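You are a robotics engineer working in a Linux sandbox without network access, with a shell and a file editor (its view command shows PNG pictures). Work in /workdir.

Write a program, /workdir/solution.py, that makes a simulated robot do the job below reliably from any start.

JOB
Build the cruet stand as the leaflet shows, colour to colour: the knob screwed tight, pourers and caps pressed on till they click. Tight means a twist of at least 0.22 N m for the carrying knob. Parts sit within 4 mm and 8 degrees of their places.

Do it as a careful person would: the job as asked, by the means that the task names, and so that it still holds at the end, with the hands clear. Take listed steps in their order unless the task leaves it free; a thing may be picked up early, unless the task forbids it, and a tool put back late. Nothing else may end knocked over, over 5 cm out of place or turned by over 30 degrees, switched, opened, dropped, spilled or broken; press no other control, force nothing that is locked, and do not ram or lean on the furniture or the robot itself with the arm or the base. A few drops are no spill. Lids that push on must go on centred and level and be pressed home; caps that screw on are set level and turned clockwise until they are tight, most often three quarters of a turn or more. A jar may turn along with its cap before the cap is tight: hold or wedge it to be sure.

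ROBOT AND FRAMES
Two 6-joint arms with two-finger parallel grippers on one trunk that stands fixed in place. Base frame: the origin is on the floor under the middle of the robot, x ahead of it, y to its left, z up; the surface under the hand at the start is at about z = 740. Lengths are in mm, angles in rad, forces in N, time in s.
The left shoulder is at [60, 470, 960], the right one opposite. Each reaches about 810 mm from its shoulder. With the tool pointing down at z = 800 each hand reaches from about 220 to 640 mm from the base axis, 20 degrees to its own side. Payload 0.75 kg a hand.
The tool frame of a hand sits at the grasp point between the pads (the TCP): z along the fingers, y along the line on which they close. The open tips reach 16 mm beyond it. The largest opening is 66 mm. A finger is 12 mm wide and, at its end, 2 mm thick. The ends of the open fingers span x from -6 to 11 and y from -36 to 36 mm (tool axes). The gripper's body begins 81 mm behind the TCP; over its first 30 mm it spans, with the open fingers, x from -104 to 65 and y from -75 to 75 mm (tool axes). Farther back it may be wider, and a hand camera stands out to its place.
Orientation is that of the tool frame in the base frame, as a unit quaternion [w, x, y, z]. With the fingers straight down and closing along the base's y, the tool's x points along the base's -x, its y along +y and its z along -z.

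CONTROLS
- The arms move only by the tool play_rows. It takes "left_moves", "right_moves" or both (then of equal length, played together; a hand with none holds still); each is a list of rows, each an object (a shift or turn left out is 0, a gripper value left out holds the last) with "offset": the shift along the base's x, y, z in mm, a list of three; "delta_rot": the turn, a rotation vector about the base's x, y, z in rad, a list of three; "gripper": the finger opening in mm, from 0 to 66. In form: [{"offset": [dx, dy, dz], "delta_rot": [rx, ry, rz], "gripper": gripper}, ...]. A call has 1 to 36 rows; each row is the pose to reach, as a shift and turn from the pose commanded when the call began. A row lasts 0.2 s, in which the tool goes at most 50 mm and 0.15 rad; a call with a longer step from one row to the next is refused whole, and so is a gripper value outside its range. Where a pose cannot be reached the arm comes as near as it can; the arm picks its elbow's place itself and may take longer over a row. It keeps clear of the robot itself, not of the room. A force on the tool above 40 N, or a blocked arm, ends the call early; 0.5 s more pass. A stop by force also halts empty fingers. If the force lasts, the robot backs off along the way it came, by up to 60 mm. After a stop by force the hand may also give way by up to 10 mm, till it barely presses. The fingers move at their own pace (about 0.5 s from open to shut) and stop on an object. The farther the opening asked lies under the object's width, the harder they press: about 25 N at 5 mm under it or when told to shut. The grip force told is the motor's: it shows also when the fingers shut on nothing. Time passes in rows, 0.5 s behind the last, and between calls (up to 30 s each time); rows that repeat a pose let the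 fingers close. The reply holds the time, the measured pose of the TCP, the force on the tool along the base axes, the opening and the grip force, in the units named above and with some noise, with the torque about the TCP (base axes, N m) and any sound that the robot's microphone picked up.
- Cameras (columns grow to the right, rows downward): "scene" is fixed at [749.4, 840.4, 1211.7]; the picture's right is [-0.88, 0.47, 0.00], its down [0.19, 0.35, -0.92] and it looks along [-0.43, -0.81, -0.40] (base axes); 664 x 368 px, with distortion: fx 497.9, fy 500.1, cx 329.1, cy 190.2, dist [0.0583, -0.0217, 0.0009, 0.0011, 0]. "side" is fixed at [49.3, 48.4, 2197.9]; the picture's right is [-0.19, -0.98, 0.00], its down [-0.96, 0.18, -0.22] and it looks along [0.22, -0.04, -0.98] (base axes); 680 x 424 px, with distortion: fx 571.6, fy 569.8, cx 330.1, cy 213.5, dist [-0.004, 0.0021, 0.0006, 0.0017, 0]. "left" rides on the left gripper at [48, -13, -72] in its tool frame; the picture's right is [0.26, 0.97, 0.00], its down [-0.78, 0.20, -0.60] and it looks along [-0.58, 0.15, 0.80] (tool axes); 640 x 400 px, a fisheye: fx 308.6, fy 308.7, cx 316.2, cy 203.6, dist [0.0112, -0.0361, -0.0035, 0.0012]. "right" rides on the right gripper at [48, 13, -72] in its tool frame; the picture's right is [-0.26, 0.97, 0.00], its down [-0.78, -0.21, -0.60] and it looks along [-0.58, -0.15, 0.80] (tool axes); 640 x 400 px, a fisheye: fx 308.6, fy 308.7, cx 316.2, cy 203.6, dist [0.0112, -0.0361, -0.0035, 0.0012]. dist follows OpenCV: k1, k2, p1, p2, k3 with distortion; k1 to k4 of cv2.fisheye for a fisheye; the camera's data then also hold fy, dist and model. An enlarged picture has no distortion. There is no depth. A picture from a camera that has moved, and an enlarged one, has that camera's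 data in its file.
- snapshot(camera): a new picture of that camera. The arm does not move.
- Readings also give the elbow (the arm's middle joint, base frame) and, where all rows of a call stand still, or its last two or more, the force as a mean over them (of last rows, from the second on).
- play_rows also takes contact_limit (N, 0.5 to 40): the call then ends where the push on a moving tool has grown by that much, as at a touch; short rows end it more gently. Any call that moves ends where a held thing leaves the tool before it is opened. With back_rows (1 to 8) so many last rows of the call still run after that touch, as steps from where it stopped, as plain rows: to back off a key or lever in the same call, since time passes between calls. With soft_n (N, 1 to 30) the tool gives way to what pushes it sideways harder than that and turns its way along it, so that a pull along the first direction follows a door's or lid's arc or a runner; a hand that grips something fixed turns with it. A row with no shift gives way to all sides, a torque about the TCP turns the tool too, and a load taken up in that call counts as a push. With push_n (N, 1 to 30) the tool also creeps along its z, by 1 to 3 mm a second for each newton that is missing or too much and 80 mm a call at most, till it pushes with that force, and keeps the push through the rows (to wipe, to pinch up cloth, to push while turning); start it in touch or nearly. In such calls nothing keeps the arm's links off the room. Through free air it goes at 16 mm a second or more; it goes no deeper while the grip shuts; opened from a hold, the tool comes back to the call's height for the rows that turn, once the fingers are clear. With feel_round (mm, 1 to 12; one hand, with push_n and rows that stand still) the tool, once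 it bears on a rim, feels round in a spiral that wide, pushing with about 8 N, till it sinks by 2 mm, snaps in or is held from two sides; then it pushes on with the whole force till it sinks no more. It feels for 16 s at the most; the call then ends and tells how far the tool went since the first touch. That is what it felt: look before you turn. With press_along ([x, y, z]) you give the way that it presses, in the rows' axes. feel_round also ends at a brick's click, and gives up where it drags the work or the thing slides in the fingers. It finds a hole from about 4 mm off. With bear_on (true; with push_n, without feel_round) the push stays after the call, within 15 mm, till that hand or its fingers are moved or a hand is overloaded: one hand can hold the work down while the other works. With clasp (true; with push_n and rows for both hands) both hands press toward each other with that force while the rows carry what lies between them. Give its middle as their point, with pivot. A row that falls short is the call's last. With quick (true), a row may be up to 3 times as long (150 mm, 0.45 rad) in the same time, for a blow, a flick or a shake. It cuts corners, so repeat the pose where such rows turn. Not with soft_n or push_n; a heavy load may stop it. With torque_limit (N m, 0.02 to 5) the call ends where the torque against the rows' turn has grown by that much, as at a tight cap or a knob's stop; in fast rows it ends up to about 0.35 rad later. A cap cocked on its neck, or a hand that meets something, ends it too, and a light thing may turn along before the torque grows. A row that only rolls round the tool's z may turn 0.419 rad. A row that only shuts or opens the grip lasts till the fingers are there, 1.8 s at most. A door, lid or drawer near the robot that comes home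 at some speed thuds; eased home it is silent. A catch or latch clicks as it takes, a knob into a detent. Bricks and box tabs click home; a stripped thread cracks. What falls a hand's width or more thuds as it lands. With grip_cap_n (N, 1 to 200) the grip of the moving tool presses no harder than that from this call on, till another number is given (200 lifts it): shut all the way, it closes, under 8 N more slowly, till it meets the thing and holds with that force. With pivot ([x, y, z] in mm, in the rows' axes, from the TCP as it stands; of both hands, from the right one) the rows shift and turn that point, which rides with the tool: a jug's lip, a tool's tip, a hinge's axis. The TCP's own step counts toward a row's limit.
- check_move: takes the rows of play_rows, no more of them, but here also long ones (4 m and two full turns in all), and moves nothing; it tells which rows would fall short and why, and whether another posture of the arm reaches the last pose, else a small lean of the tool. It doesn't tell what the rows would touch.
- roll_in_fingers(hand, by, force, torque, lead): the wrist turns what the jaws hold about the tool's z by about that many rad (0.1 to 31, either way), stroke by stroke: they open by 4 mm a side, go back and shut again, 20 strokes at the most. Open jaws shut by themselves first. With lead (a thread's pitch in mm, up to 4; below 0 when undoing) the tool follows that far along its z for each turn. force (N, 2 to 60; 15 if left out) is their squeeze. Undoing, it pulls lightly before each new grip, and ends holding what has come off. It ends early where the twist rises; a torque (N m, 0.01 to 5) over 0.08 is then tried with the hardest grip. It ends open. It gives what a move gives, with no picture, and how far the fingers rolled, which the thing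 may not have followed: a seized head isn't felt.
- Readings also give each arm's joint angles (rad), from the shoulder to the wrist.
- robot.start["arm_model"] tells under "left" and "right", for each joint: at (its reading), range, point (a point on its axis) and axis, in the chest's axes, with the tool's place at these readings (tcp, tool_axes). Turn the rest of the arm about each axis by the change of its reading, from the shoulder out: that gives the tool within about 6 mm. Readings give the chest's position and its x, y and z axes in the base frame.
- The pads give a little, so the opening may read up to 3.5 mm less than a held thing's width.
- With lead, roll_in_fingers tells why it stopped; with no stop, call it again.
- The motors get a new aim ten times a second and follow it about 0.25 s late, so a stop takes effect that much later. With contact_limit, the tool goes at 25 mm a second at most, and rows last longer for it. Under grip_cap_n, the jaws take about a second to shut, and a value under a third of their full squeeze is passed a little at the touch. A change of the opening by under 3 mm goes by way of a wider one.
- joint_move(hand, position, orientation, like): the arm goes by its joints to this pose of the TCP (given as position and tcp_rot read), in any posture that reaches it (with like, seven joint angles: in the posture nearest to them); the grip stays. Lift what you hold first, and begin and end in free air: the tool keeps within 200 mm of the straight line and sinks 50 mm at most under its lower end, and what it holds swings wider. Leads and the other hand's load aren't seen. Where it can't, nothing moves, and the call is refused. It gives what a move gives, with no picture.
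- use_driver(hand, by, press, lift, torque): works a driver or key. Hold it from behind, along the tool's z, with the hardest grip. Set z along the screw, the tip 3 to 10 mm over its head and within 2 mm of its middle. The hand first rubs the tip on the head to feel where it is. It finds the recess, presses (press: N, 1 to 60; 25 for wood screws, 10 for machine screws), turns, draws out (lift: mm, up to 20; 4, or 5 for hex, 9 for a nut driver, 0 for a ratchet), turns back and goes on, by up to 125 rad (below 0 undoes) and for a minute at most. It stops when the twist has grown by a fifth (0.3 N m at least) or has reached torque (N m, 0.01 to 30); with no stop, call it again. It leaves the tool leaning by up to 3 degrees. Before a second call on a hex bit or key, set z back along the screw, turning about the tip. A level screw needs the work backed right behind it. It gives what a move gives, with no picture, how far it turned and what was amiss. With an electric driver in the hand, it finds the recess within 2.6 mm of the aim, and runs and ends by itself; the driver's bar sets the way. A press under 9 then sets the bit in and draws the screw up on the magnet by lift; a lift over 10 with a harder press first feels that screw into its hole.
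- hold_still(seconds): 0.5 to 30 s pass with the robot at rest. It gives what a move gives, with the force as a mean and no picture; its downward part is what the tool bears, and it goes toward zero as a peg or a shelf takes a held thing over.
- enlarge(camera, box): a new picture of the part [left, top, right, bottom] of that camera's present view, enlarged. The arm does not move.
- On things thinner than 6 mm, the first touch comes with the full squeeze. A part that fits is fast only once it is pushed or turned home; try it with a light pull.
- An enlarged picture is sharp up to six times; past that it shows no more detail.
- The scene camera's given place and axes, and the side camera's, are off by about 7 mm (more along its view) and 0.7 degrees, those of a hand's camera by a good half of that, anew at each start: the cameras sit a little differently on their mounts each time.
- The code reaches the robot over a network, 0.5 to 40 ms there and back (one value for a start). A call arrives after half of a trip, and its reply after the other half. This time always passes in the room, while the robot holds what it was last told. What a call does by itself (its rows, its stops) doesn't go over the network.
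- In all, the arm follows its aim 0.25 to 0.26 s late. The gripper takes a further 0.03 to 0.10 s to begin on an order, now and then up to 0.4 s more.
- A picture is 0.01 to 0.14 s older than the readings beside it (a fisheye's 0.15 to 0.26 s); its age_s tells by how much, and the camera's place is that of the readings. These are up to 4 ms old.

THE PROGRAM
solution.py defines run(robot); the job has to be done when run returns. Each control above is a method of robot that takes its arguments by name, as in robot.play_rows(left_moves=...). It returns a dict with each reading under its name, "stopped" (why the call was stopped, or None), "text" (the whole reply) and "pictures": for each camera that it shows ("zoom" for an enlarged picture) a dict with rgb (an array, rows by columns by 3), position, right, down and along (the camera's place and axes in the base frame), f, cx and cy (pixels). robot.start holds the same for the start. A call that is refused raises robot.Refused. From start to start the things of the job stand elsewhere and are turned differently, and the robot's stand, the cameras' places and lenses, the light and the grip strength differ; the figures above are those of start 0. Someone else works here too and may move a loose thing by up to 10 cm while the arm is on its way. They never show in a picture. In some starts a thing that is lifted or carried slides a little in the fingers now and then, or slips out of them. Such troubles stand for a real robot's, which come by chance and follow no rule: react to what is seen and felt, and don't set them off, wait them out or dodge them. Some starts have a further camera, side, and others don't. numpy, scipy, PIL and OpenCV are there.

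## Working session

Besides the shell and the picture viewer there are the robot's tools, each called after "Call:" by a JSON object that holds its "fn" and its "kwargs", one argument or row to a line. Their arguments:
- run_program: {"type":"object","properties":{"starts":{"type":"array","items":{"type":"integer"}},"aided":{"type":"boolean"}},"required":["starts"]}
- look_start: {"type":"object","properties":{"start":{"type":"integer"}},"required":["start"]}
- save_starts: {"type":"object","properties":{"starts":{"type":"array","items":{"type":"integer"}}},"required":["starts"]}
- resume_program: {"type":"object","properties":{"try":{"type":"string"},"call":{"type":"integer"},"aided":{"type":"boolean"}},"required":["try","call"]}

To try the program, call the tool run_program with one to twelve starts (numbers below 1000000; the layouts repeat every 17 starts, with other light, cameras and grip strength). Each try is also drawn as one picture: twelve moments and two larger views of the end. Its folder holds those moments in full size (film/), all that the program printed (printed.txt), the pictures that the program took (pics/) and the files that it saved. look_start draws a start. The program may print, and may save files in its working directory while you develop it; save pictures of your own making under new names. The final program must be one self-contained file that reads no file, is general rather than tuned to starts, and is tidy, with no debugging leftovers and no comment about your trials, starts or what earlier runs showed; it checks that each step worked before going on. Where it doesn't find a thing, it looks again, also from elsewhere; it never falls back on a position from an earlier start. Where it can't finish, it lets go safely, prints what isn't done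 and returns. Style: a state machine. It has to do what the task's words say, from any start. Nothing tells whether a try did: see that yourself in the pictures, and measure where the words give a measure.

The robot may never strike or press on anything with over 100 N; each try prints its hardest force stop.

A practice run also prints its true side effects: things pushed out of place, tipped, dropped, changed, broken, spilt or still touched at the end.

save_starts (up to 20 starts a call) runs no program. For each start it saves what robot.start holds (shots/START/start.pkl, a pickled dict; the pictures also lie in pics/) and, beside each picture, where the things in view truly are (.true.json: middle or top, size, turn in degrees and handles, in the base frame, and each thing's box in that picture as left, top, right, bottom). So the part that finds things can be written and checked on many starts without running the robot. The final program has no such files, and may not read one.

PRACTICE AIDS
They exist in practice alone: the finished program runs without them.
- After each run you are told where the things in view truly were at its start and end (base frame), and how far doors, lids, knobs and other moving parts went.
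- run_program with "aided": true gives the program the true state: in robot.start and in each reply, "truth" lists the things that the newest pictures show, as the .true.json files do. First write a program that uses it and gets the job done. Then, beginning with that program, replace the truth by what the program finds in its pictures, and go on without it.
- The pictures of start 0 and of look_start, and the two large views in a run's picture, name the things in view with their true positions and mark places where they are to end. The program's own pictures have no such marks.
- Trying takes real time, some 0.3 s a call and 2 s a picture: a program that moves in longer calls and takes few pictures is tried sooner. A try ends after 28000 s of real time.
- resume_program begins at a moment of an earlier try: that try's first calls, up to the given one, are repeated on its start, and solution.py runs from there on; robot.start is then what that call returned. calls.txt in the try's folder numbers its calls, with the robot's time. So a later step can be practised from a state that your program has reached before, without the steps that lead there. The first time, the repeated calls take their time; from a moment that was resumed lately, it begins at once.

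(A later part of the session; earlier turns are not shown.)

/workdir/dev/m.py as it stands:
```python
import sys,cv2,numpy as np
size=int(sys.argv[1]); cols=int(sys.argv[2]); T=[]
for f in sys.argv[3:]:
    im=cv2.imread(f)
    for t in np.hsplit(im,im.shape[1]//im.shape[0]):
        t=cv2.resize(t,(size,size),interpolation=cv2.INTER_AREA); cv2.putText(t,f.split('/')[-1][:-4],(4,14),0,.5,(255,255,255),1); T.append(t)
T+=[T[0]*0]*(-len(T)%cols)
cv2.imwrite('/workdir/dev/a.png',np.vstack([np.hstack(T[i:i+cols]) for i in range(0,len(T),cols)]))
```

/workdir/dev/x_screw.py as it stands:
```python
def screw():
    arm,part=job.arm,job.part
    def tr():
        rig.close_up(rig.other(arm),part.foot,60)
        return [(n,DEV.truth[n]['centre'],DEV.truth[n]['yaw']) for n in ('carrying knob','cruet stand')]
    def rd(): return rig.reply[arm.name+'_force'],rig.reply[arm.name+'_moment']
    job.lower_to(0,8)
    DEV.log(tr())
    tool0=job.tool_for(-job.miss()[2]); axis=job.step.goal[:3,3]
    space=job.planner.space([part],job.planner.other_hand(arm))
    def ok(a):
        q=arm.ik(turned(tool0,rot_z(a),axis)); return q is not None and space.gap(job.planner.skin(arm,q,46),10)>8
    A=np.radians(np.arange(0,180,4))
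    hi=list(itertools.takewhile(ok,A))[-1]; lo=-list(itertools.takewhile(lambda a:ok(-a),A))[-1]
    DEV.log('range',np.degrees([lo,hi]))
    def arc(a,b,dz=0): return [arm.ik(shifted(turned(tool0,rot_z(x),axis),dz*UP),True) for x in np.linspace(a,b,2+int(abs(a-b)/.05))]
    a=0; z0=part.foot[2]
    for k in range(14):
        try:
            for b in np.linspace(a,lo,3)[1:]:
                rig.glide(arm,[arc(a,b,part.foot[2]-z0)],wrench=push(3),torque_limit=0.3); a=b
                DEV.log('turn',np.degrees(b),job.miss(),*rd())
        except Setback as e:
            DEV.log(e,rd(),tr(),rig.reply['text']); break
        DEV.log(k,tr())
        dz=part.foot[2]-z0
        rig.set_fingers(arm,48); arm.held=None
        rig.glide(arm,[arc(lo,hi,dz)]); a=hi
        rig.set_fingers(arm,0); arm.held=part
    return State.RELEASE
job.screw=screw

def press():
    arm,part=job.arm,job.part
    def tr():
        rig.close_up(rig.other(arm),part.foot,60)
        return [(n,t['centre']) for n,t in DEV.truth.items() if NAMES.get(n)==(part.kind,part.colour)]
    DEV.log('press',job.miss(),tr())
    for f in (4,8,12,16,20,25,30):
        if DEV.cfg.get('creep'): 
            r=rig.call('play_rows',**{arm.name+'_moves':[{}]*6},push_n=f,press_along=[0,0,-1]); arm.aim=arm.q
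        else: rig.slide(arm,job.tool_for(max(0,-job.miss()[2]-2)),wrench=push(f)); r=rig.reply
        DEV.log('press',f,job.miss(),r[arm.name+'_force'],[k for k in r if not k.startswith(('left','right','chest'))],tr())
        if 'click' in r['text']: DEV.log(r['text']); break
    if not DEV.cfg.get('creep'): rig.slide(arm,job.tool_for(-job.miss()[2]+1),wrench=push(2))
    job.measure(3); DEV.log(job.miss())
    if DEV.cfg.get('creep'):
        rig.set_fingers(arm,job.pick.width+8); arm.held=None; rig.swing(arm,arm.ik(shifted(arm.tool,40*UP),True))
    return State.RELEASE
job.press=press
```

Call:
{"fn": "run_program", "kwargs": {
  "starts": [205,213,222,230],
  "aided": true
}}

```text
start 205: the program ran to its end; ended at 74 s after 88 calls; force stops 0; side effects: none; picture: runs/017_start205/film.png
truly, at the start (base frame, mm): cruet stand middle [513.0, 20.0, 823.0], turned -8.0 degrees; olive oil cruet middle [496.0, 464.0, 802.0], turned 67.0 degrees; sesame oil cruet middle [295.0, 231.0, 802.0], turned 53.0 degrees; wine vinegar cruet middle [609.0, 407.0, 810.0], turned -128.0 degrees; cider vinegar cruet middle [489.0, 229.0, 810.0], turned 24.0 degrees; beech column middle [516.0, 295.0, 799.0], turned -90.0 degrees; neck guard middle [534.0, -200.0, 756.0], turned -90.0 degrees; beech collar middle [333.0, 90.0, 746.0], turned 33.0 degrees; brass washer middle [371.0, 295.0, 757.0], turned -90.0 degrees; carrying knob middle [381.0, 415.0, 782.0], turned 50.0 degrees; green pourer middle [486.0, -380.0, 768.0], turned -69.0 degrees; yellow pourer middle [302.0, -78.0, 768.0], turned -150.0 degrees; red pourer middle [301.0, -382.0, 768.0], turned -130.0 degrees; blue pourer middle [290.0, -273.0, 768.0], turned 45.0 degrees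; green dust cap middle [403.0, -122.0, 757.0], turned -39.0 degrees; yellow dust cap middle [369.0, -389.0, 749.0], turned 107.0 degrees
truly, at the end (base frame, mm): cruet stand middle [513.0, 20.0, 823.0], turned -8.0 degrees; olive oil cruet middle [496.0, 464.0, 802.0], turned 67.0 degrees; sesame oil cruet middle [295.0, 231.0, 802.0], turned 53.0 degrees; wine vinegar cruet middle [609.0, 407.0, 810.0], turned -128.0 degrees; cider vinegar cruet middle [489.0, 229.0, 810.0], turned 24.0 degrees; beech column middle [516.0, 295.0, 799.0], turned -90.0 degrees; neck guard middle [534.0, -200.0, 756.0], turned -90.0 degrees; beech collar middle [333.0, 90.0, 746.0], turned 33.0 degrees; brass washer middle [371.0, 295.0, 757.0], turned -90.0 degrees; carrying knob middle [381.0, 415.0, 782.0], turned 50.0 degrees; green pourer middle [486.0, -380.0, 768.0], turned -69.0 degrees; yellow pourer middle [302.0, -78.0, 768.0], turned -150.0 degrees; red pourer middle [301.0, -382.0, 768.0], turned -130.0 degrees; blue pourer middle [290.0, -273.0, 768.0], turned 45.0 degrees; green dust cap middle [403.0, -122.0, 757.0], turned -39.0 degrees; yellow dust cap middle [369.0, -389.0, 749.0], turned 107.0 degrees

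start 213: the program ran to its end; ended at 76 s after 88 calls; force stops 0; side effects: none; picture: runs/017_start213/film.png
truly, at the start (base frame, mm): cruet stand middle [498.0, 39.0, 823.0], turned -87.0 degrees; olive oil cruet middle [352.0, 124.0, 802.0], turned -179.0 degrees; sesame oil cruet middle [690.0, 334.0, 802.0], turned 90.0 degrees; wine vinegar cruet middle [589.0, 315.0, 810.0], turned -91.0 degrees; cider vinegar cruet middle [500.0, 222.0, 810.0], turned -180.0 degrees; beech column middle [516.0, 295.0, 799.0], turned -90.0 degrees; neck guard middle [534.0, -217.0, 756.0], turned -88.0 degrees; beech collar middle [292.0, 110.0, 746.0], turned -159.0 degrees; brass washer middle [371.0, 295.0, 757.0], turned -90.0 degrees; carrying knob middle [468.0, 391.0, 782.0], turned 56.0 degrees; green pourer middle [373.0, -399.0, 768.0], turned 148.0 degrees; yellow pourer middle [327.0, -129.0, 776.0], turned -27.0 degrees; red pourer middle [284.0, -340.0, 768.0], turned 91.0 degrees; blue pourer middle [342.0, 57.0, 768.0], turned 174.0 degrees; green dust cap middle [313.0, 3.0, 749.0], turned -94.0 degrees; yellow dust cap middle [388.0, -261.0, 757.0], turned 22.0 degrees
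truly, at the end (base frame, mm): cruet stand middle [498.0, 39.0, 823.0], turned -87.0 degrees; olive oil cruet middle [352.0, 124.0, 802.0], turned -179.0 degrees; sesame oil cruet middle [690.0, 334.0, 802.0], turned 90.0 degrees; wine vinegar cruet middle [589.0, 315.0, 810.0], turned -91.0 degrees; cider vinegar cruet middle [500.0, 222.0, 810.0], turned -180.0 degrees; beech column middle [516.0, 295.0, 799.0], turned -90.0 degrees; neck guard middle [534.0, -217.0, 756.0], turned -88.0 degrees; beech collar middle [292.0, 110.0, 746.0], turned -159.0 degrees; brass washer middle [371.0, 295.0, 757.0], turned -90.0 degrees; carrying knob middle [468.0, 391.0, 782.0], turned 56.0 degrees; green pourer middle [373.0, -399.0, 768.0], turned 148.0 degrees; yellow pourer middle [327.0, -129.0, 776.0], turned -27.0 degrees; red pourer middle [284.0, -340.0, 768.0], turned 91.0 degrees; blue pourer middle [342.0, 57.0, 768.0], turned 174.0 degrees; green dust cap middle [313.0, 3.0, 749.0], turned -94.0 degrees; yellow dust cap middle [388.0, -261.0, 757.0], turned 22.0 degrees

start 222: the program ran to its end; ended at 76 s after 88 calls; force stops 0; side effects: none; picture: runs/017_start222/film.png
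truly, at the start (base frame, mm): cruet stand middle [513.0, 20.0, 823.0], turned -8.0 degrees; olive oil cruet middle [496.0, 464.0, 802.0], turned 67.0 degrees; sesame oil cruet middle [295.0, 231.0, 802.0], turned 53.0 degrees; wine vinegar cruet middle [609.0, 407.0, 810.0], turned -128.0 degrees; cider vinegar cruet middle [489.0, 229.0, 810.0], turned 24.0 degrees; beech column middle [516.0, 295.0, 799.0], turned -90.0 degrees; neck guard middle [534.0, -200.0, 756.0], turned -90.0 degrees; beech collar middle [333.0, 90.0, 746.0], turned 33.0 degrees; brass washer middle [371.0, 295.0, 757.0], turned -90.0 degrees; carrying knob middle [381.0, 415.0, 782.0], turned 50.0 degrees; green pourer middle [486.0, -380.0, 768.0], turned -69.0 degrees; yellow pourer middle [302.0, -78.0, 768.0], turned -150.0 degrees; red pourer middle [301.0, -382.0, 768.0], turned -130.0 degrees; blue pourer middle [290.0, -273.0, 768.0], turned 45.0 degrees; green dust cap middle [403.0, -122.0, 757.0], turned -39.0 degrees; yellow dust cap middle [369.0, -389.0, 749.0], turned 107.0 degrees
truly, at the end (base frame, mm): cruet stand middle [513.0, 20.0, 823.0], turned -8.0 degrees; olive oil cruet middle [496.0, 464.0, 802.0], turned 67.0 degrees; sesame oil cruet middle [295.0, 231.0, 802.0], turned 53.0 degrees; wine vinegar cruet middle [609.0, 407.0, 810.0], turned -128.0 degrees; cider vinegar cruet middle [489.0, 229.0, 810.0], turned 24.0 degrees; beech column middle [516.0, 295.0, 799.0], turned -90.0 degrees; neck guard middle [534.0, -200.0, 756.0], turned -90.0 degrees; beech collar middle [333.0, 90.0, 746.0], turned 33.0 degrees; brass washer middle [371.0, 295.0, 757.0], turned -90.0 degrees; carrying knob middle [381.0, 415.0, 782.0], turned 50.0 degrees; green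 pourer middle [486.0, -380.0, 768.0], turned -69.0 degrees; yellow pourer middle [302.0, -78.0, 768.0], turned -150.0 degrees; red pourer middle [301.0, -382.0, 768.0], turned -130.0 degrees; blue pourer middle [290.0, -273.0, 768.0], turned 45.0 degrees; green dust cap middle [403.0, -122.0, 757.0], turned -39.0 degrees; yellow dust cap middle [369.0, -389.0, 749.0], turned 107.0 degrees

start 230: the program ran to its end; ended at 74 s after 88 calls; force stops 0; side effects: none; picture: runs/017_start230/film.png
truly, at the start (base frame, mm): cruet stand middle [498.0, 39.0, 823.0], turned -87.0 degrees; olive oil cruet middle [352.0, 124.0, 802.0], turned -179.0 degrees; sesame oil cruet middle [690.0, 334.0, 802.0], turned 90.0 degrees; wine vinegar cruet middle [589.0, 315.0, 810.0], turned -91.0 degrees; cider vinegar cruet middle [500.0, 222.0, 810.0], turned -180.0 degrees; beech column middle [516.0, 295.0, 799.0], turned -90.0 degrees; neck guard middle [534.0, -217.0, 756.0], turned -88.0 degrees; beech collar middle [292.0, 110.0, 746.0], turned -159.0 degrees; brass washer middle [371.0, 295.0, 757.0], turned -90.0 degrees; carrying knob middle [468.0, 391.0, 782.0], turned 56.0 degrees; green pourer middle [373.0, -399.0, 768.0], turned 148.0 degrees; yellow pourer middle [327.0, -129.0, 776.0], turned -27.0 degrees; red pourer middle [284.0, -340.0, 768.0], turned 91.0 degrees; blue pourer middle [342.0, 57.0, 768.0], turned 174.0 degrees; green dust cap middle [313.0, 3.0, 749.0], turned -94.0 degrees; yellow dust cap middle [388.0, -261.0, 757.0], turned 22.0 degrees
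truly, at the end (base frame, mm): cruet stand middle [498.0, 39.0, 823.0], turned -87.0 degrees; olive oil cruet middle [352.0, 124.0, 802.0], turned -179.0 degrees; sesame oil cruet middle [690.0, 334.0, 802.0], turned 90.0 degrees; wine vinegar cruet middle [589.0, 315.0, 810.0], turned -91.0 degrees; cider vinegar cruet middle [500.0, 222.0, 810.0], turned -180.0 degrees; beech column middle [516.0, 295.0, 799.0], turned -90.0 degrees; neck guard middle [534.0, -217.0, 756.0], turned -88.0 degrees; beech collar middle [292.0, 110.0, 746.0], turned -159.0 degrees; brass washer middle [371.0, 295.0, 757.0], turned -90.0 degrees; carrying knob middle [468.0, 391.0, 782.0], turned 56.0 degrees; green pourer middle [373.0, -399.0, 768.0], turned 148.0 degrees; yellow pourer middle [327.0, -129.0, 776.0], turned -27.0 degrees; red pourer middle [284.0, -340.0, 768.0], turned 91.0 degrees; blue pourer middle [342.0, 57.0, 768.0], turned 174.0 degrees; green dust cap middle [313.0, 3.0, 749.0], turned -94.0 degrees; yellow dust cap middle [388.0, -261.0, 757.0], turned 22.0 degrees
```

```bash
cd /workdir; for d in $(ls -d runs/* | tail -4); do echo $d; grep -E "press|turn|range|!!|Setback|Error|stopped|\[\('carr| place " $d/log.txt | cut -c1-210; done
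```

```text
runs/017_start205
_pickle.PicklingError: Can't pickle <function screw at 0x7f8343f62160>: import of module '<run_path>' failed
runs/017_start213
_pickle.PicklingError: Can't pickle <function screw at 0x7ff020fa2160>: import of module '<run_path>' failed
runs/017_start222
_pickle.PicklingError: Can't pickle <function screw at 0x7f9d6962e160>: import of module '<run_path>' failed
runs/017_start230
_pickle.PicklingError: Can't pickle <function screw at 0x7f8995362160>: import of module '<run_path>' failed
```

```bash
cd /workdir; sed -i 's/^def screw():/def screw(job):/; s/^def press():/def press(job):/; s/^job.screw=/Job.screw=/; s/^job.press=/Job.press=/' dev/x_screw.py; python -m py_compile dev/x_screw.py; grep -h calib runs/017*/log.txt; df -h /workdir | tail -1
```

```text
  88   74.1 calib (np.float64(0.20838380965531528), 529) sta0.81 cru0.57 cru0.53 cru0.63 cru0.59 col0.76 kno0.66 pou0.88 pou0.87 pou0.92 pou0.74 gua0.83 col0.86 was0.85 cap0.90 cap0.94 cap0.96 cap0.90
  88   75.8 calib (np.float64(0.23811106579330188), 862) sta0.82 cru0.60 cru0.61 cru0.67 cru0.68 col0.82 kno0.75 pou0.84 pou0.88 pou0.88 pou0.71 gua0.91 col0.87 was0.82 cap0.68 cap0.84 cap0.87 cap0.91
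  88   76.0 calib (np.float64(0.21437213190869453), 727) sta0.80 cru0.59 cru0.51 cru0.67 cru0.58 col0.84 kno0.80 pou0.88 pou0.88 pou0.91 pou0.72 gua0.89 col0.92 was0.80 cap0.89 cap0.92 cap0.94 cap0.88
  88   74.5 calib (np.float64(0.22566868392145725), 731) sta0.78 cru0.58 cru0.59 cru0.64 cru0.63 col0.85 kno0.83 pou0.76 pou0.83 pou0.83 pou0.65 gua0.78 col0.85 was0.78 cap0.62 cap0.81 cap0.84 cap0.85
/dev/vda        252G  4.6G   77G   6% /
```

Call:
{"fn": "run_program", "kwargs": {
  "starts": [205,213,222,230],
  "aided": true
}}

```text
start 205: the program ran to its end; ended at 451 s after 315 calls; force stops 0; side effects: none; picture: runs/018_start205/film.png
truly, at the start (base frame, mm): cruet stand middle [513.0, 20.0, 823.0], turned -8.0 degrees; olive oil cruet middle [496.0, 464.0, 802.0], turned 67.0 degrees; sesame oil cruet middle [295.0, 231.0, 802.0], turned 53.0 degrees; wine vinegar cruet middle [609.0, 407.0, 810.0], turned -128.0 degrees; cider vinegar cruet middle [489.0, 229.0, 810.0], turned 24.0 degrees; beech column middle [516.0, 295.0, 799.0], turned -90.0 degrees; neck guard middle [534.0, -200.0, 756.0], turned -90.0 degrees; beech collar middle [333.0, 90.0, 746.0], turned 33.0 degrees; brass washer middle [371.0, 295.0, 757.0], turned -90.0 degrees; carrying knob middle [381.0, 415.0, 782.0], turned 50.0 degrees; green pourer middle [486.0, -380.0, 768.0], turned -69.0 degrees; yellow pourer middle [302.0, -78.0, 768.0], turned -150.0 degrees; red pourer middle [301.0, -382.0, 768.0], turned -130.0 degrees; blue pourer middle [290.0, -273.0, 768.0], turned 45.0 degrees; green dust cap middle [403.0, -122.0, 757.0], turned -39.0 degrees; yellow dust cap middle [369.0, -389.0, 749.0], turned 107.0 degrees
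truly, at the end (base frame, mm): cruet stand middle [513.0, 20.0, 823.0], turned -8.0 degrees; olive oil cruet middle [454.0, 28.0, 820.0], turned 91.0 degrees; sesame oil cruet middle [505.0, -39.0, 820.0], turned -160.0 degrees; wine vinegar cruet middle [573.0, 12.0, 820.0], turned 73.0 degrees; cider vinegar cruet middle [521.0, 80.0, 820.0], turned -12.0 degrees; beech column middle [513.0, 20.0, 809.0], turned -149.0 degrees; neck guard middle [513.0, 20.0, 869.0], turned -7.0 degrees; beech collar middle [384.0, 103.0, 746.0], turned 33.0 degrees; brass washer middle [371.0, 295.0, 757.0], turned -90.0 degrees; carrying knob middle [381.0, 415.0, 782.0], turned 50.0 degrees; green pourer middle [486.0, -380.0, 768.0], turned -69.0 degrees; yellow pourer middle [302.0, -78.0, 768.0], turned -150.0 degrees; red pourer middle [301.0, -382.0, 768.0], turned -130.0 degrees; blue pourer middle [290.0, -273.0, 768.0], turned 45.0 degrees; green dust cap middle [403.0, -122.0, 757.0], turned -39.0 degrees; yellow dust cap middle [369.0, -389.0, 749.0], turned 107.0 degrees

start 213: the program ran to its end; ended at 155 s after 124 calls; force stops 0; side effects: cs wine is still touched; picture: runs/018_start213/film.png
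truly, at the start (base frame, mm): cruet stand middle [498.0, 39.0, 823.0], turned -87.0 degrees; olive oil cruet middle [352.0, 124.0, 802.0], turned -179.0 degrees; sesame oil cruet middle [690.0, 334.0, 802.0], turned 90.0 degrees; wine vinegar cruet middle [589.0, 315.0, 810.0], turned -91.0 degrees; cider vinegar cruet middle [500.0, 222.0, 810.0], turned -180.0 degrees; beech column middle [516.0, 295.0, 799.0], turned -90.0 degrees; neck guard middle [534.0, -217.0, 756.0], turned -88.0 degrees; beech collar middle [292.0, 110.0, 746.0], turned -159.0 degrees; brass washer middle [371.0, 295.0, 757.0], turned -90.0 degrees; carrying knob middle [468.0, 391.0, 782.0], turned 56.0 degrees; green pourer middle [373.0, -399.0, 768.0], turned 148.0 degrees; yellow pourer middle [327.0, -129.0, 776.0], turned -27.0 degrees; red pourer middle [284.0, -340.0, 768.0], turned 91.0 degrees; blue pourer middle [342.0, 57.0, 768.0], turned 174.0 degrees; green dust cap middle [313.0, 3.0, 749.0], turned -94.0 degrees; yellow dust cap middle [388.0, -261.0, 757.0], turned 22.0 degrees
truly, at the end (base frame, mm): cruet stand middle [498.0, 39.0, 823.0], turned -87.0 degrees; olive oil cruet middle [352.0, 124.0, 802.0], turned -179.0 degrees; sesame oil cruet middle [690.0, 334.0, 802.0], turned 90.0 degrees; wine vinegar cruet middle [504.0, -22.0, 828.0], turned -17.0 degrees; cider vinegar cruet middle [500.0, 222.0, 810.0], turned -180.0 degrees; beech column middle [516.0, 295.0, 799.0], turned -90.0 degrees; neck guard middle [534.0, -217.0, 756.0], turned -88.0 degrees; beech collar middle [292.0, 110.0, 746.0], turned -159.0 degrees; brass washer middle [371.0, 295.0, 757.0], turned -90.0 degrees; carrying knob middle [468.0, 391.0, 782.0], turned 56.0 degrees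; green pourer middle [373.0, -399.0, 768.0], turned 148.0 degrees; yellow pourer middle [327.0, -129.0, 776.0], turned -27.0 degrees; red pourer middle [284.0, -340.0, 768.0], turned 91.0 degrees; blue pourer middle [342.0, 57.0, 768.0], turned 174.0 degrees; green dust cap middle [313.0, 3.0, 749.0], turned -94.0 degrees; yellow dust cap middle [388.0, -261.0, 757.0], turned 22.0 degrees

start 222: the program ran to its end; ended at 491 s after 404 calls; force stops 0; side effects: none; picture: runs/018_start222/film.png
truly, at the start (base frame, mm): cruet stand middle [513.0, 20.0, 823.0], turned -8.0 degrees; olive oil cruet middle [496.0, 464.0, 802.0], turned 67.0 degrees; sesame oil cruet middle [295.0, 231.0, 802.0], turned 53.0 degrees; wine vinegar cruet middle [609.0, 407.0, 810.0], turned -128.0 degrees; cider vinegar cruet middle [489.0, 229.0, 810.0], turned 24.0 degrees; beech column middle [516.0, 295.0, 799.0], turned -90.0 degrees; neck guard middle [534.0, -200.0, 756.0], turned -90.0 degrees; beech collar middle [333.0, 90.0, 746.0], turned 33.0 degrees; brass washer middle [371.0, 295.0, 757.0], turned -90.0 degrees; carrying knob middle [381.0, 415.0, 782.0], turned 50.0 degrees; green pourer middle [486.0, -380.0, 768.0], turned -69.0 degrees; yellow pourer middle [302.0, -78.0, 768.0], turned -150.0 degrees; red pourer middle [301.0, -382.0, 768.0], turned -130.0 degrees; blue pourer middle [290.0, -273.0, 768.0], turned 45.0 degrees; green dust cap middle [403.0, -122.0, 757.0], turned -39.0 degrees; yellow dust cap middle [369.0, -389.0, 749.0], turned 107.0 degrees
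truly, at the end (base frame, mm): cruet stand middle [513.0, 20.0, 823.0], turned -8.0 degrees; olive oil cruet middle [454.0, 28.0, 820.0], turned -53.0 degrees; sesame oil cruet middle [506.0, -38.0, 820.0], turned -28.0 degrees; wine vinegar cruet middle [609.0, 407.0, 810.0], turned -128.0 degrees; cider vinegar cruet middle [489.0, 229.0, 810.0], turned 24.0 degrees; beech column middle [516.0, 295.0, 799.0], turned -90.0 degrees; neck guard middle [534.0, -200.0, 756.0], turned -90.0 degrees; beech collar middle [333.0, 90.0, 746.0], turned 33.0 degrees; brass washer middle [371.0, 295.0, 757.0], turned -90.0 degrees; carrying knob middle [381.0, 415.0, 782.0], turned 50.0 degrees; green pourer middle [454.0, 28.0, 895.0], turned -114.0 degrees; yellow pourer middle [506.0, -38.0, 895.0], turned 109.0 degrees; red pourer middle [301.0, -382.0, 768.0], turned -130.0 degrees; blue pourer middle [290.0, -273.0, 768.0], turned 45.0 degrees; green dust cap middle [454.0, 28.0, 921.0], turned 96.0 degrees; yellow dust cap middle [506.0, -38.0, 921.0], turned -4.0 degrees

start 230: the program ran to its end; ended at 266 s after 217 calls; force stops 1, the hardest at 40 N; side effects: none; picture: runs/018_start230/film.png
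truly, at the start (base frame, mm): cruet stand middle [498.0, 39.0, 823.0], turned -87.0 degrees; olive oil cruet middle [352.0, 124.0, 802.0], turned -179.0 degrees; sesame oil cruet middle [690.0, 334.0, 802.0], turned 90.0 degrees; wine vinegar cruet middle [589.0, 315.0, 810.0], turned -91.0 degrees; cider vinegar cruet middle [500.0, 222.0, 810.0], turned -180.0 degrees; beech column middle [516.0, 295.0, 799.0], turned -90.0 degrees; neck guard middle [534.0, -217.0, 756.0], turned -88.0 degrees; beech collar middle [292.0, 110.0, 746.0], turned -159.0 degrees; brass washer middle [371.0, 295.0, 757.0], turned -90.0 degrees; carrying knob middle [468.0, 391.0, 782.0], turned 56.0 degrees; green pourer middle [373.0, -399.0, 768.0], turned 148.0 degrees; yellow pourer middle [327.0, -129.0, 776.0], turned -27.0 degrees; red pourer middle [284.0, -340.0, 768.0], turned 91.0 degrees; blue pourer middle [342.0, 57.0, 768.0], turned 174.0 degrees; green dust cap middle [313.0, 3.0, 749.0], turned -94.0 degrees; yellow dust cap middle [388.0, -261.0, 757.0], turned 22.0 degrees
truly, at the end (base frame, mm): cruet stand middle [498.0, 39.0, 823.0], turned -87.0 degrees; olive oil cruet middle [495.0, 99.0, 820.0], turned -171.0 degrees; sesame oil cruet middle [439.0, 35.0, 821.0], turned 162.0 degrees; wine vinegar cruet middle [589.0, 315.0, 810.0], turned -91.0 degrees; cider vinegar cruet middle [500.0, 222.0, 810.0], turned -180.0 degrees; beech column middle [516.0, 295.0, 799.0], turned -90.0 degrees; neck guard middle [534.0, -217.0, 756.0], turned -88.0 degrees; beech collar middle [292.0, 110.0, 746.0], turned -159.0 degrees; brass washer middle [371.0, 295.0, 757.0], turned -90.0 degrees; carrying knob middle [468.0, 391.0, 782.0], turned 56.0 degrees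; green pourer middle [495.0, 99.0, 895.0], turned -92.0 degrees; yellow pourer middle [327.0, -129.0, 776.0], turned -27.0 degrees; red pourer middle [284.0, -340.0, 768.0], turned 91.0 degrees; blue pourer middle [342.0, 57.0, 768.0], turned 174.0 degrees; green dust cap middle [313.0, 3.0, 749.0], turned -94.0 degrees; yellow dust cap middle [388.0, -261.0, 757.0], turned 22.0 degrees
```

```bash
cd /workdir; for d in $(ls -d runs/* | tail -4); do echo $d; grep -E "press|turn|range|!!|Setback|Error|stopped|\[\('carr" $d/log.txt | cut -c1-210 | head -48; done
```

```text
runs/018_start205
    raise Setback(f"the fingers missed the {part}")
lib.Setback: the fingers missed the collar
runs/018_start213
    raise Setback(f"the {self.part} did not go in")
lib.Setback: the red cruet did not go in
runs/018_start222
 193  260.2 press [ 0.6 -0.4 -5.4] [('green pourer', [454.0, 28.0, 898.0])]
 196  262.2 press 4 [ 0.9  0.4 -3.5] [-6.9, -9.7, 2.7] ['stopped', 'text', 'clock', 'truth', 'pictures'] [('green pourer', [454.0, 28.0, 896.0])]
 197  263.2 !! play_rows None ['heard: snap']
 199  264.2 press 8 [ 0.7  0.1 -2.3] [3.4, 5.7, 11.9] ['stopped', 'text', 'clock', 'heard', 'truth', 'pictures'] [('green pourer', [454.0, 28.0, 895.0])]
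 202  266.2 press 12 [ 0.6  0.3 -2.2] [1.2, 3.2, 13.9] ['stopped', 'text', 'clock', 'truth', 'pictures'] [('green pourer', [454.0, 28.0, 895.0])]
 205  268.3 press 16 [ 1.2  1.  -2.1] [-1.7, -0.4, 15.2] ['stopped', 'text', 'clock', 'truth', 'pictures'] [('green pourer', [454.0, 27.0, 895.0])]
 208  270.3 press 20 [ 1.1  1.6 -2.3] [4.4, 5.3, 19.8] ['stopped', 'text', 'clock', 'truth', 'pictures'] [('green pourer', [453.0, 26.0, 895.0])]
 211  272.3 press 25 [ 2.6  2.9 -2.3] [-2.7, -1.2, 23.2] ['stopped', 'text', 'clock', 'truth', 'pictures'] [('green pourer', [452.0, 25.0, 895.0])]
 214  274.3 press 30 [4.3 6.6 0.1] [0.6, 1.5, 27.5] ['stopped', 'text', 'clock', 'truth', 'pictures'] [('green pourer', [451.0, 22.0, 896.0])]
 253  325.5 press [ 0.4 -0.6 -5.1] [('yellow pourer', [506.0, -40.0, 898.0])]
 256  327.5 press 4 [ 0.3 -0.2 -3.1] [-9.0, -7.6, 3.5] ['stopped', 'text', 'clock', 'truth', 'pictures'] [('yellow pourer', [506.0, -40.0, 896.0])]
 257  328.4 !! play_rows None ['heard: snap']
 259  329.5 press 8 [ 0.8 -0.3 -2.2] [6.0, 7.5, 9.3] ['stopped', 'text', 'clock', 'heard', 'truth', 'pictures'] [('yellow pourer', [506.0, -40.0, 895.0])]
 262  331.5 press 12 [ 1.  -0.1 -2.2] [3.0, 5.1, 14.1] ['stopped', 'text', 'clock', 'truth', 'pictures'] [('yellow pourer', [505.0, -40.0, 895.0])]
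 265  333.5 press 16 [ 1.7  0.7 -2.3] [-2.0, -1.4, 16.5] ['stopped', 'text', 'clock', 'truth', 'pictures'] [('yellow pourer', [505.0, -41.0, 895.0])]
 268  335.5 press 20 [ 2.1  1.4 -2.3] [0.9, 0.3, 19.9] ['stopped', 'text', 'clock', 'truth', 'pictures'] [('yellow pourer', [504.0, -41.0, 895.0])]
 271  337.5 press 25 [ 3.   2.4 -1.8] [1.1, 0.4, 24.5] ['stopped', 'text', 'clock', 'truth', 'pictures'] [('yellow pourer', [503.0, -42.0, 895.0])]
 274  339.5 press 30 [ 5.8  4.6 -0. ] [6.2, 5.8, 29.4] ['stopped', 'text', 'clock', 'truth', 'pictures'] [('yellow pourer', [501.0, -44.0, 896.0])]
 316  400.1 press [ 0.4  1.1 -1.5] [('green dust cap', [454.0, 28.0, 921.0])]
 319  402.1 press 4 [ 0.2  1.1 -1.1] [8.5, 8.9, 3.4] ['stopped', 'text', 'clock', 'truth', 'pictures'] [('green dust cap', [454.0, 28.0, 921.0])]
 320  403.1 !! play_rows None ['heard: snap']
 322  404.1 press 8 [ 0.4  1.3 -0.3] [0.6, 2.5, 10.9] ['stopped', 'text', 'clock', 'heard', 'truth', 'pictures'] [('green dust cap', [454.0, 28.0, 920.0])]
 325  406.1 press 12 [0.5 1.9 0.1] [-5.3, -3.0, 13.3] ['stopped', 'text', 'clock', 'truth', 'pictures'] [('green dust cap', [453.0, 27.0, 920.0])]
 328  408.1 press 16 [ 0.   3.  -0.4] [4.1, 6.9, 20.1] ['stopped', 'text', 'clock', 'truth', 'pictures'] [('green dust cap', [453.0, 27.0, 920.0])]
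 331  410.1 press 20 [1.5 5.  3. ] [1.8, 6.9, 24.5] ['stopped', 'text', 'clock', 'truth', 'pictures'] [('green dust cap', [452.0, 25.0, 920.0])]
 334  412.3 press 25 [ 1.1 12.  14.9] [-0.1, 3.0, 23.6] ['stopped', 'text', 'clock', 'truth', 'pictures'] [('green dust cap', [452.0, 20.0, 921.0])]
 337  415.0 press 30 [ 1.6 16.9 14.9] [6.4, 8.4, 23.8] ['stopped', 'text', 'clock', 'truth', 'pictures'] [('green dust cap', [451.0, 15.0, 921.0])]
 338  416.4 !! play_rows None ['heard: pop']
 377  471.5 press [ 0.2 -0.5 -6. ] [('yellow dust cap', [505.0, -42.0, 925.0])]
 380  473.5 press 4 [ 1.3 -0.5 -3.6] [-8.7, -6.6, 3.8] ['stopped', 'text', 'clock', 'truth', 'pictures'] [('yellow dust cap', [504.0, -42.0, 922.0])]
 383  475.6 press 8 [ 0.3  0.6 -2.5] [0.4, 2.5, 11.3] ['stopped', 'text', 'clock', 'truth', 'pictures'] [('yellow dust cap', [505.0, -43.0, 921.0])]
 386  477.6 press 12 [-0.4  1.6 -1.4] [1.2, 2.9, 15.2] ['stopped', 'text', 'clock', 'truth', 'pictures'] [('yellow dust cap', [506.0, -44.0, 920.0])]
 389  479.6 press 16 [-0.1  2.6 -1.1] [-1.5, 2.2, 17.7] ['stopped', 'text', 'clock', 'truth', 'pictures'] [('yellow dust cap', [505.0, -45.0, 920.0])]
 392  481.6 press 20 [ 0.4  4.9 -0.1] [-7.0, -3.2, 21.0] ['stopped', 'text', 'clock', 'truth', 'pictures'] [('yellow dust cap', [504.0, -47.0, 920.0])]
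 393  482.8 !! play_rows None ['heard: snap']
 395  483.8 press 25 [-1.1 15.1 13.1] [4.5, 6.7, 24.3] ['stopped', 'text', 'clock', 'heard', 'truth', 'pictures'] [('yellow dust cap', [505.0, -57.0, 921.0])]
 398  486.3 press 30 [-3.3 25.  13.6] [7.9, 6.1, 23.6] ['stopped', 'text', 'clock', 'truth', 'pictures'] [('yellow dust cap', [507.0, -67.0, 921.0])]
 399  487.6 !! play_rows None ['heard: pop']
 404  491.2 !! play_rows stopped in row 4 (right hand): the held thing left the tool; the commanded pose is now the measured one ['stopped in row 4 (right hand): the held thing left the tool; the commanded pose
    raise Setback(f"the {arm.name} arm was stopped: {reply['stopped']}")
lib.Setback: the right arm was stopped: stopped in row 4 (right hand): the held thing left the tool; the commanded pose is now the measured one
runs/018_start230
 193  245.7 press [-0.1  0.2 -5.5] [('green pourer', [494.0, 99.0, 898.0])]
 194  247.5 !! play_rows None ['heard: snap']
 196  248.5 press 4 [-1.1 -0.1 -1.9] [-3.0, -3.9, 6.8] ['stopped', 'text', 'clock', 'heard', 'truth', 'pictures'] [('green pourer', [495.0, 99.0, 895.0])]
 199  251.2 press 8 [-2.6 -0.8 -2.2] [-1.5, -2.5, 9.4] ['stopped', 'text', 'clock', 'truth', 'pictures'] [('green pourer', [496.0, 100.0, 895.0])]
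 202  254.0 press 12 [-4.1 -2.2 -2.4] [-5.4, -7.6, 14.3] ['stopped', 'text', 'clock', 'truth', 'pictures'] [('green pourer', [497.0, 102.0, 896.0])]
 205  256.7 press 16 [-5.7 -3.5 -2.5] [-3.7, -5.9, 16.1] ['stopped', 'text', 'clock', 'truth', 'pictures'] [('green pourer', [499.0, 103.0, 896.0])]
 208  259.5 press 20 [-7.5 -5.1 -2.9] [-2.1, -3.9, 19.0] ['stopped', 'text', 'clock', 'truth', 'pictures'] [('green pourer', [500.0, 104.0, 896.0])]
 211  262.2 press 25 [-10.3  -7.4  -2.8] [-7.7, -13.3, 26.0] ['stopped', 'text', 'clock', 'truth', 'pictures'] [('green pourer', [503.0, 106.0, 896.0])]
 214  264.9 press 30 [-14.8 -10.2  -2.2] [-8.8, -17.2, 32.0] ['stopped', 'text', 'clock', 'truth', 'pictures'] [('green pourer', [507.0, 109.0, 897.0])]
 217  265.9 !! play_rows stopped in row 1 (right hand): the force on the tool passed its limit at 40 N (the readings are from after the stop); the commanded pose is now the measured one ['stops so far: 1, the h
  File "<string>", line 48, in press
    raise Setback(f"the {arm.name} arm was stopped: {reply['stopped']}")
lib.Setback: the right arm was stopped: stopped in row 1 (right hand): the force on the tool passed its limit at 40 N (the readings are from after the stop); the commanded pose is now the measured one
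```

```bash
cd /workdir
grep -v -E "checkpoint|==|grasp miss" runs/018_start213/log.txt | sed -n '2,22p' | cut -c1-150; echo; grep -A12 "LOOK collar" runs/018_start205/log.txt | grep -E "look|reach|closed" | cut -c1-150; echo; awk '$1>=342 && $1<=377' runs/018_start222/log.txt | grep -v -E "checkpoint|==|grasp miss"| cut -c1-170; python dev/m.py 400 4 $(ls runs/018_start213/look/*measure.jpg | tail -2) $(ls runs/018_start222/look/*measure.jpg | tail -3 | head -2)
```

```text
  92  111.1 look | red cruet m0.59 d[-0.   0.1 -0.6] t0.2 
  92  111.1 pick l0.9 l60 h-79 w48 True
  95  119.3 reach | red cruet m0.55 d[0.  0.1 0.3] t0.1 | link [-0.1 -0.3 -0.7]
  99  123.8 closed 47.1 28.2 48
 100  125.1 place l0.9 l60 h-8 w48
 100  125.1 watch r-1.1 l54 h100 w0
 103  131.8 stand | stand m0.80 d[0.5 0.7 0.6] t0.2 
 108  143.0 measure | red cruet m0.45 d[ 0.2  0.2 -0.1] t0.9 | stand m0.72 d[-0.5  0.1 -0.1] t0.1 | link [-0.8 -0.8 -0.1]
 112  145.5 measure | red cruet m0.27 d[ 0.5  0.  -0.2] t1.9 | stand m0.66 d[ 0.4  0.3 -0.1] t0.2 | link [-0.8 -0.9 -0.5]
 112  145.5 miss [ -4.7   2.5 -26. ]
 113  146.7 lower 5 aimed 22.54 [  3.6  -3.  -14.2] [10.3, -15.3, -8.7]
 114  147.6 lower 5 aimed 19.04 [  0.7   1.5 -18.4] [-9.4, 12.7, 2.7]
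 115  148.6 lower 5 aimed 15.54 [ -0.9  -0.2 -15.7] [-8.8, 13.6, 2.2]
 116  149.5 lower 5 aimed 12.04 [ -0.8  -0.  -11.4] [-12.3, 18.3, 4.9]
 117  150.4 lower 5 aimed 8.54 [ -1.2   0.6 -11.5] [-12.4, 17.5, 7.6]
 118  151.4 lower 5 aimed 5.04 [ -1.4   0.5 -11.5] [-10.7, 12.7, 8.2]
 119  152.3 lower 5 aimed 1.54 [ -2.1   1.2 -11.4] [-12.4, 17.5, 12.0]
 120  153.2 lower 5 aimed -1.96 [ -2.4   1.  -11.4] [-8.2, 10.9, 11.5]
 121  154.2 lower 5 aimed -5.46 [ -2.3   1.  -11.2] [-7.8, 9.5, 13.9]
 124  155.2 measure | red cruet m0.28 d[ 1.6  0.1 -1. ] t1.1 | stand m0.65 d[0.7 0.1 0.2] t0.1 | link [-0.6 -0.2  0.1]
 124  155.2 miss [-0.9  0.6 -9.9]

 308  428.3 look | collar m0.75 d[ 1.2 -1.5 -2.7] t0.1 
 311  446.8 reach | collar m0.39 d[ 0.8 -0.5 -0.5] t0.8 | link [-1.2  0.6 -0.3]
 315  451.1 closed 0.0 22.2 26

 347  433.9 look | yellow cap m0.79 d[ 0.2 -0.3  0.1] t0.1 
 347  433.9 pick r1.9 l-45 h175 w14 True
 350  439.7 reach | yellow cap m0.75 d[-0.1  0.   0.1] t0.3 | link [ 0.1 -0.  -0. ]
 355  445.1 closed 13.5 24.6 14
 356  446.5 place r1.1 l-46 h82 w14
 356  446.5 watch l-1.1 l54 h-100 w0
 359  453.1 stand | stand m0.83 d[-0.   0.2  0.3] t0.1 
 363  461.7 measure | yellow cap m0.64 d[0.7 1.7 0.4] t11.2 | yellow pourer m0.74 d[-0.3 -0.8 -1.1] t0.2 | link [-0.4  1.7 -1. ]
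 367  464.4 measure | yellow cap m0.69 d[0.3 0.5 0.3] t3.8 | yellow pourer m0.77 d[ 0.1 -0.7 -0. ] t0.1 | link [-0.7  0.8 -2.5]
 367  464.4 miss [ -2.9  -1.3 -25. ]
 368  465.5 lower 7 aimed 21.46 [  3.5   1.3 -15.3] [12.6, 7.5, 0.9]
 369  466.4 lower 7 aimed 17.96 [ -1.7  -2.2 -18.6] [-10.7, -10.2, -0.8]
 370  467.4 lower 7 aimed 14.46 [  1.    0.6 -12.5] [-3.1, -2.2, 3.6]
 371  468.3 lower 7 aimed 10.96 [ -0.2  -0.9 -12.7] [2.0, 0.8, 5.5]
 372  469.3 lower 7 aimed 7.46 [ 0.1  0.7 -5.3] [1.0, 0.8, 3.5]
 375  470.3 measure | yellow cap m0.55 d[0.6 0.3 0.9] t0.8 | yellow pourer m0.44 d[ 0.5 -1.8 -0.4] t0.1 | link [-0.8 -0.1 -1.3]
 375  470.3 miss [-0.1 -1.1 -6.3]
 377  471.5 press [ 0.2 -0.5 -6. ] [('yellow dust cap', [505.0, -42.0, 925.0])]
```

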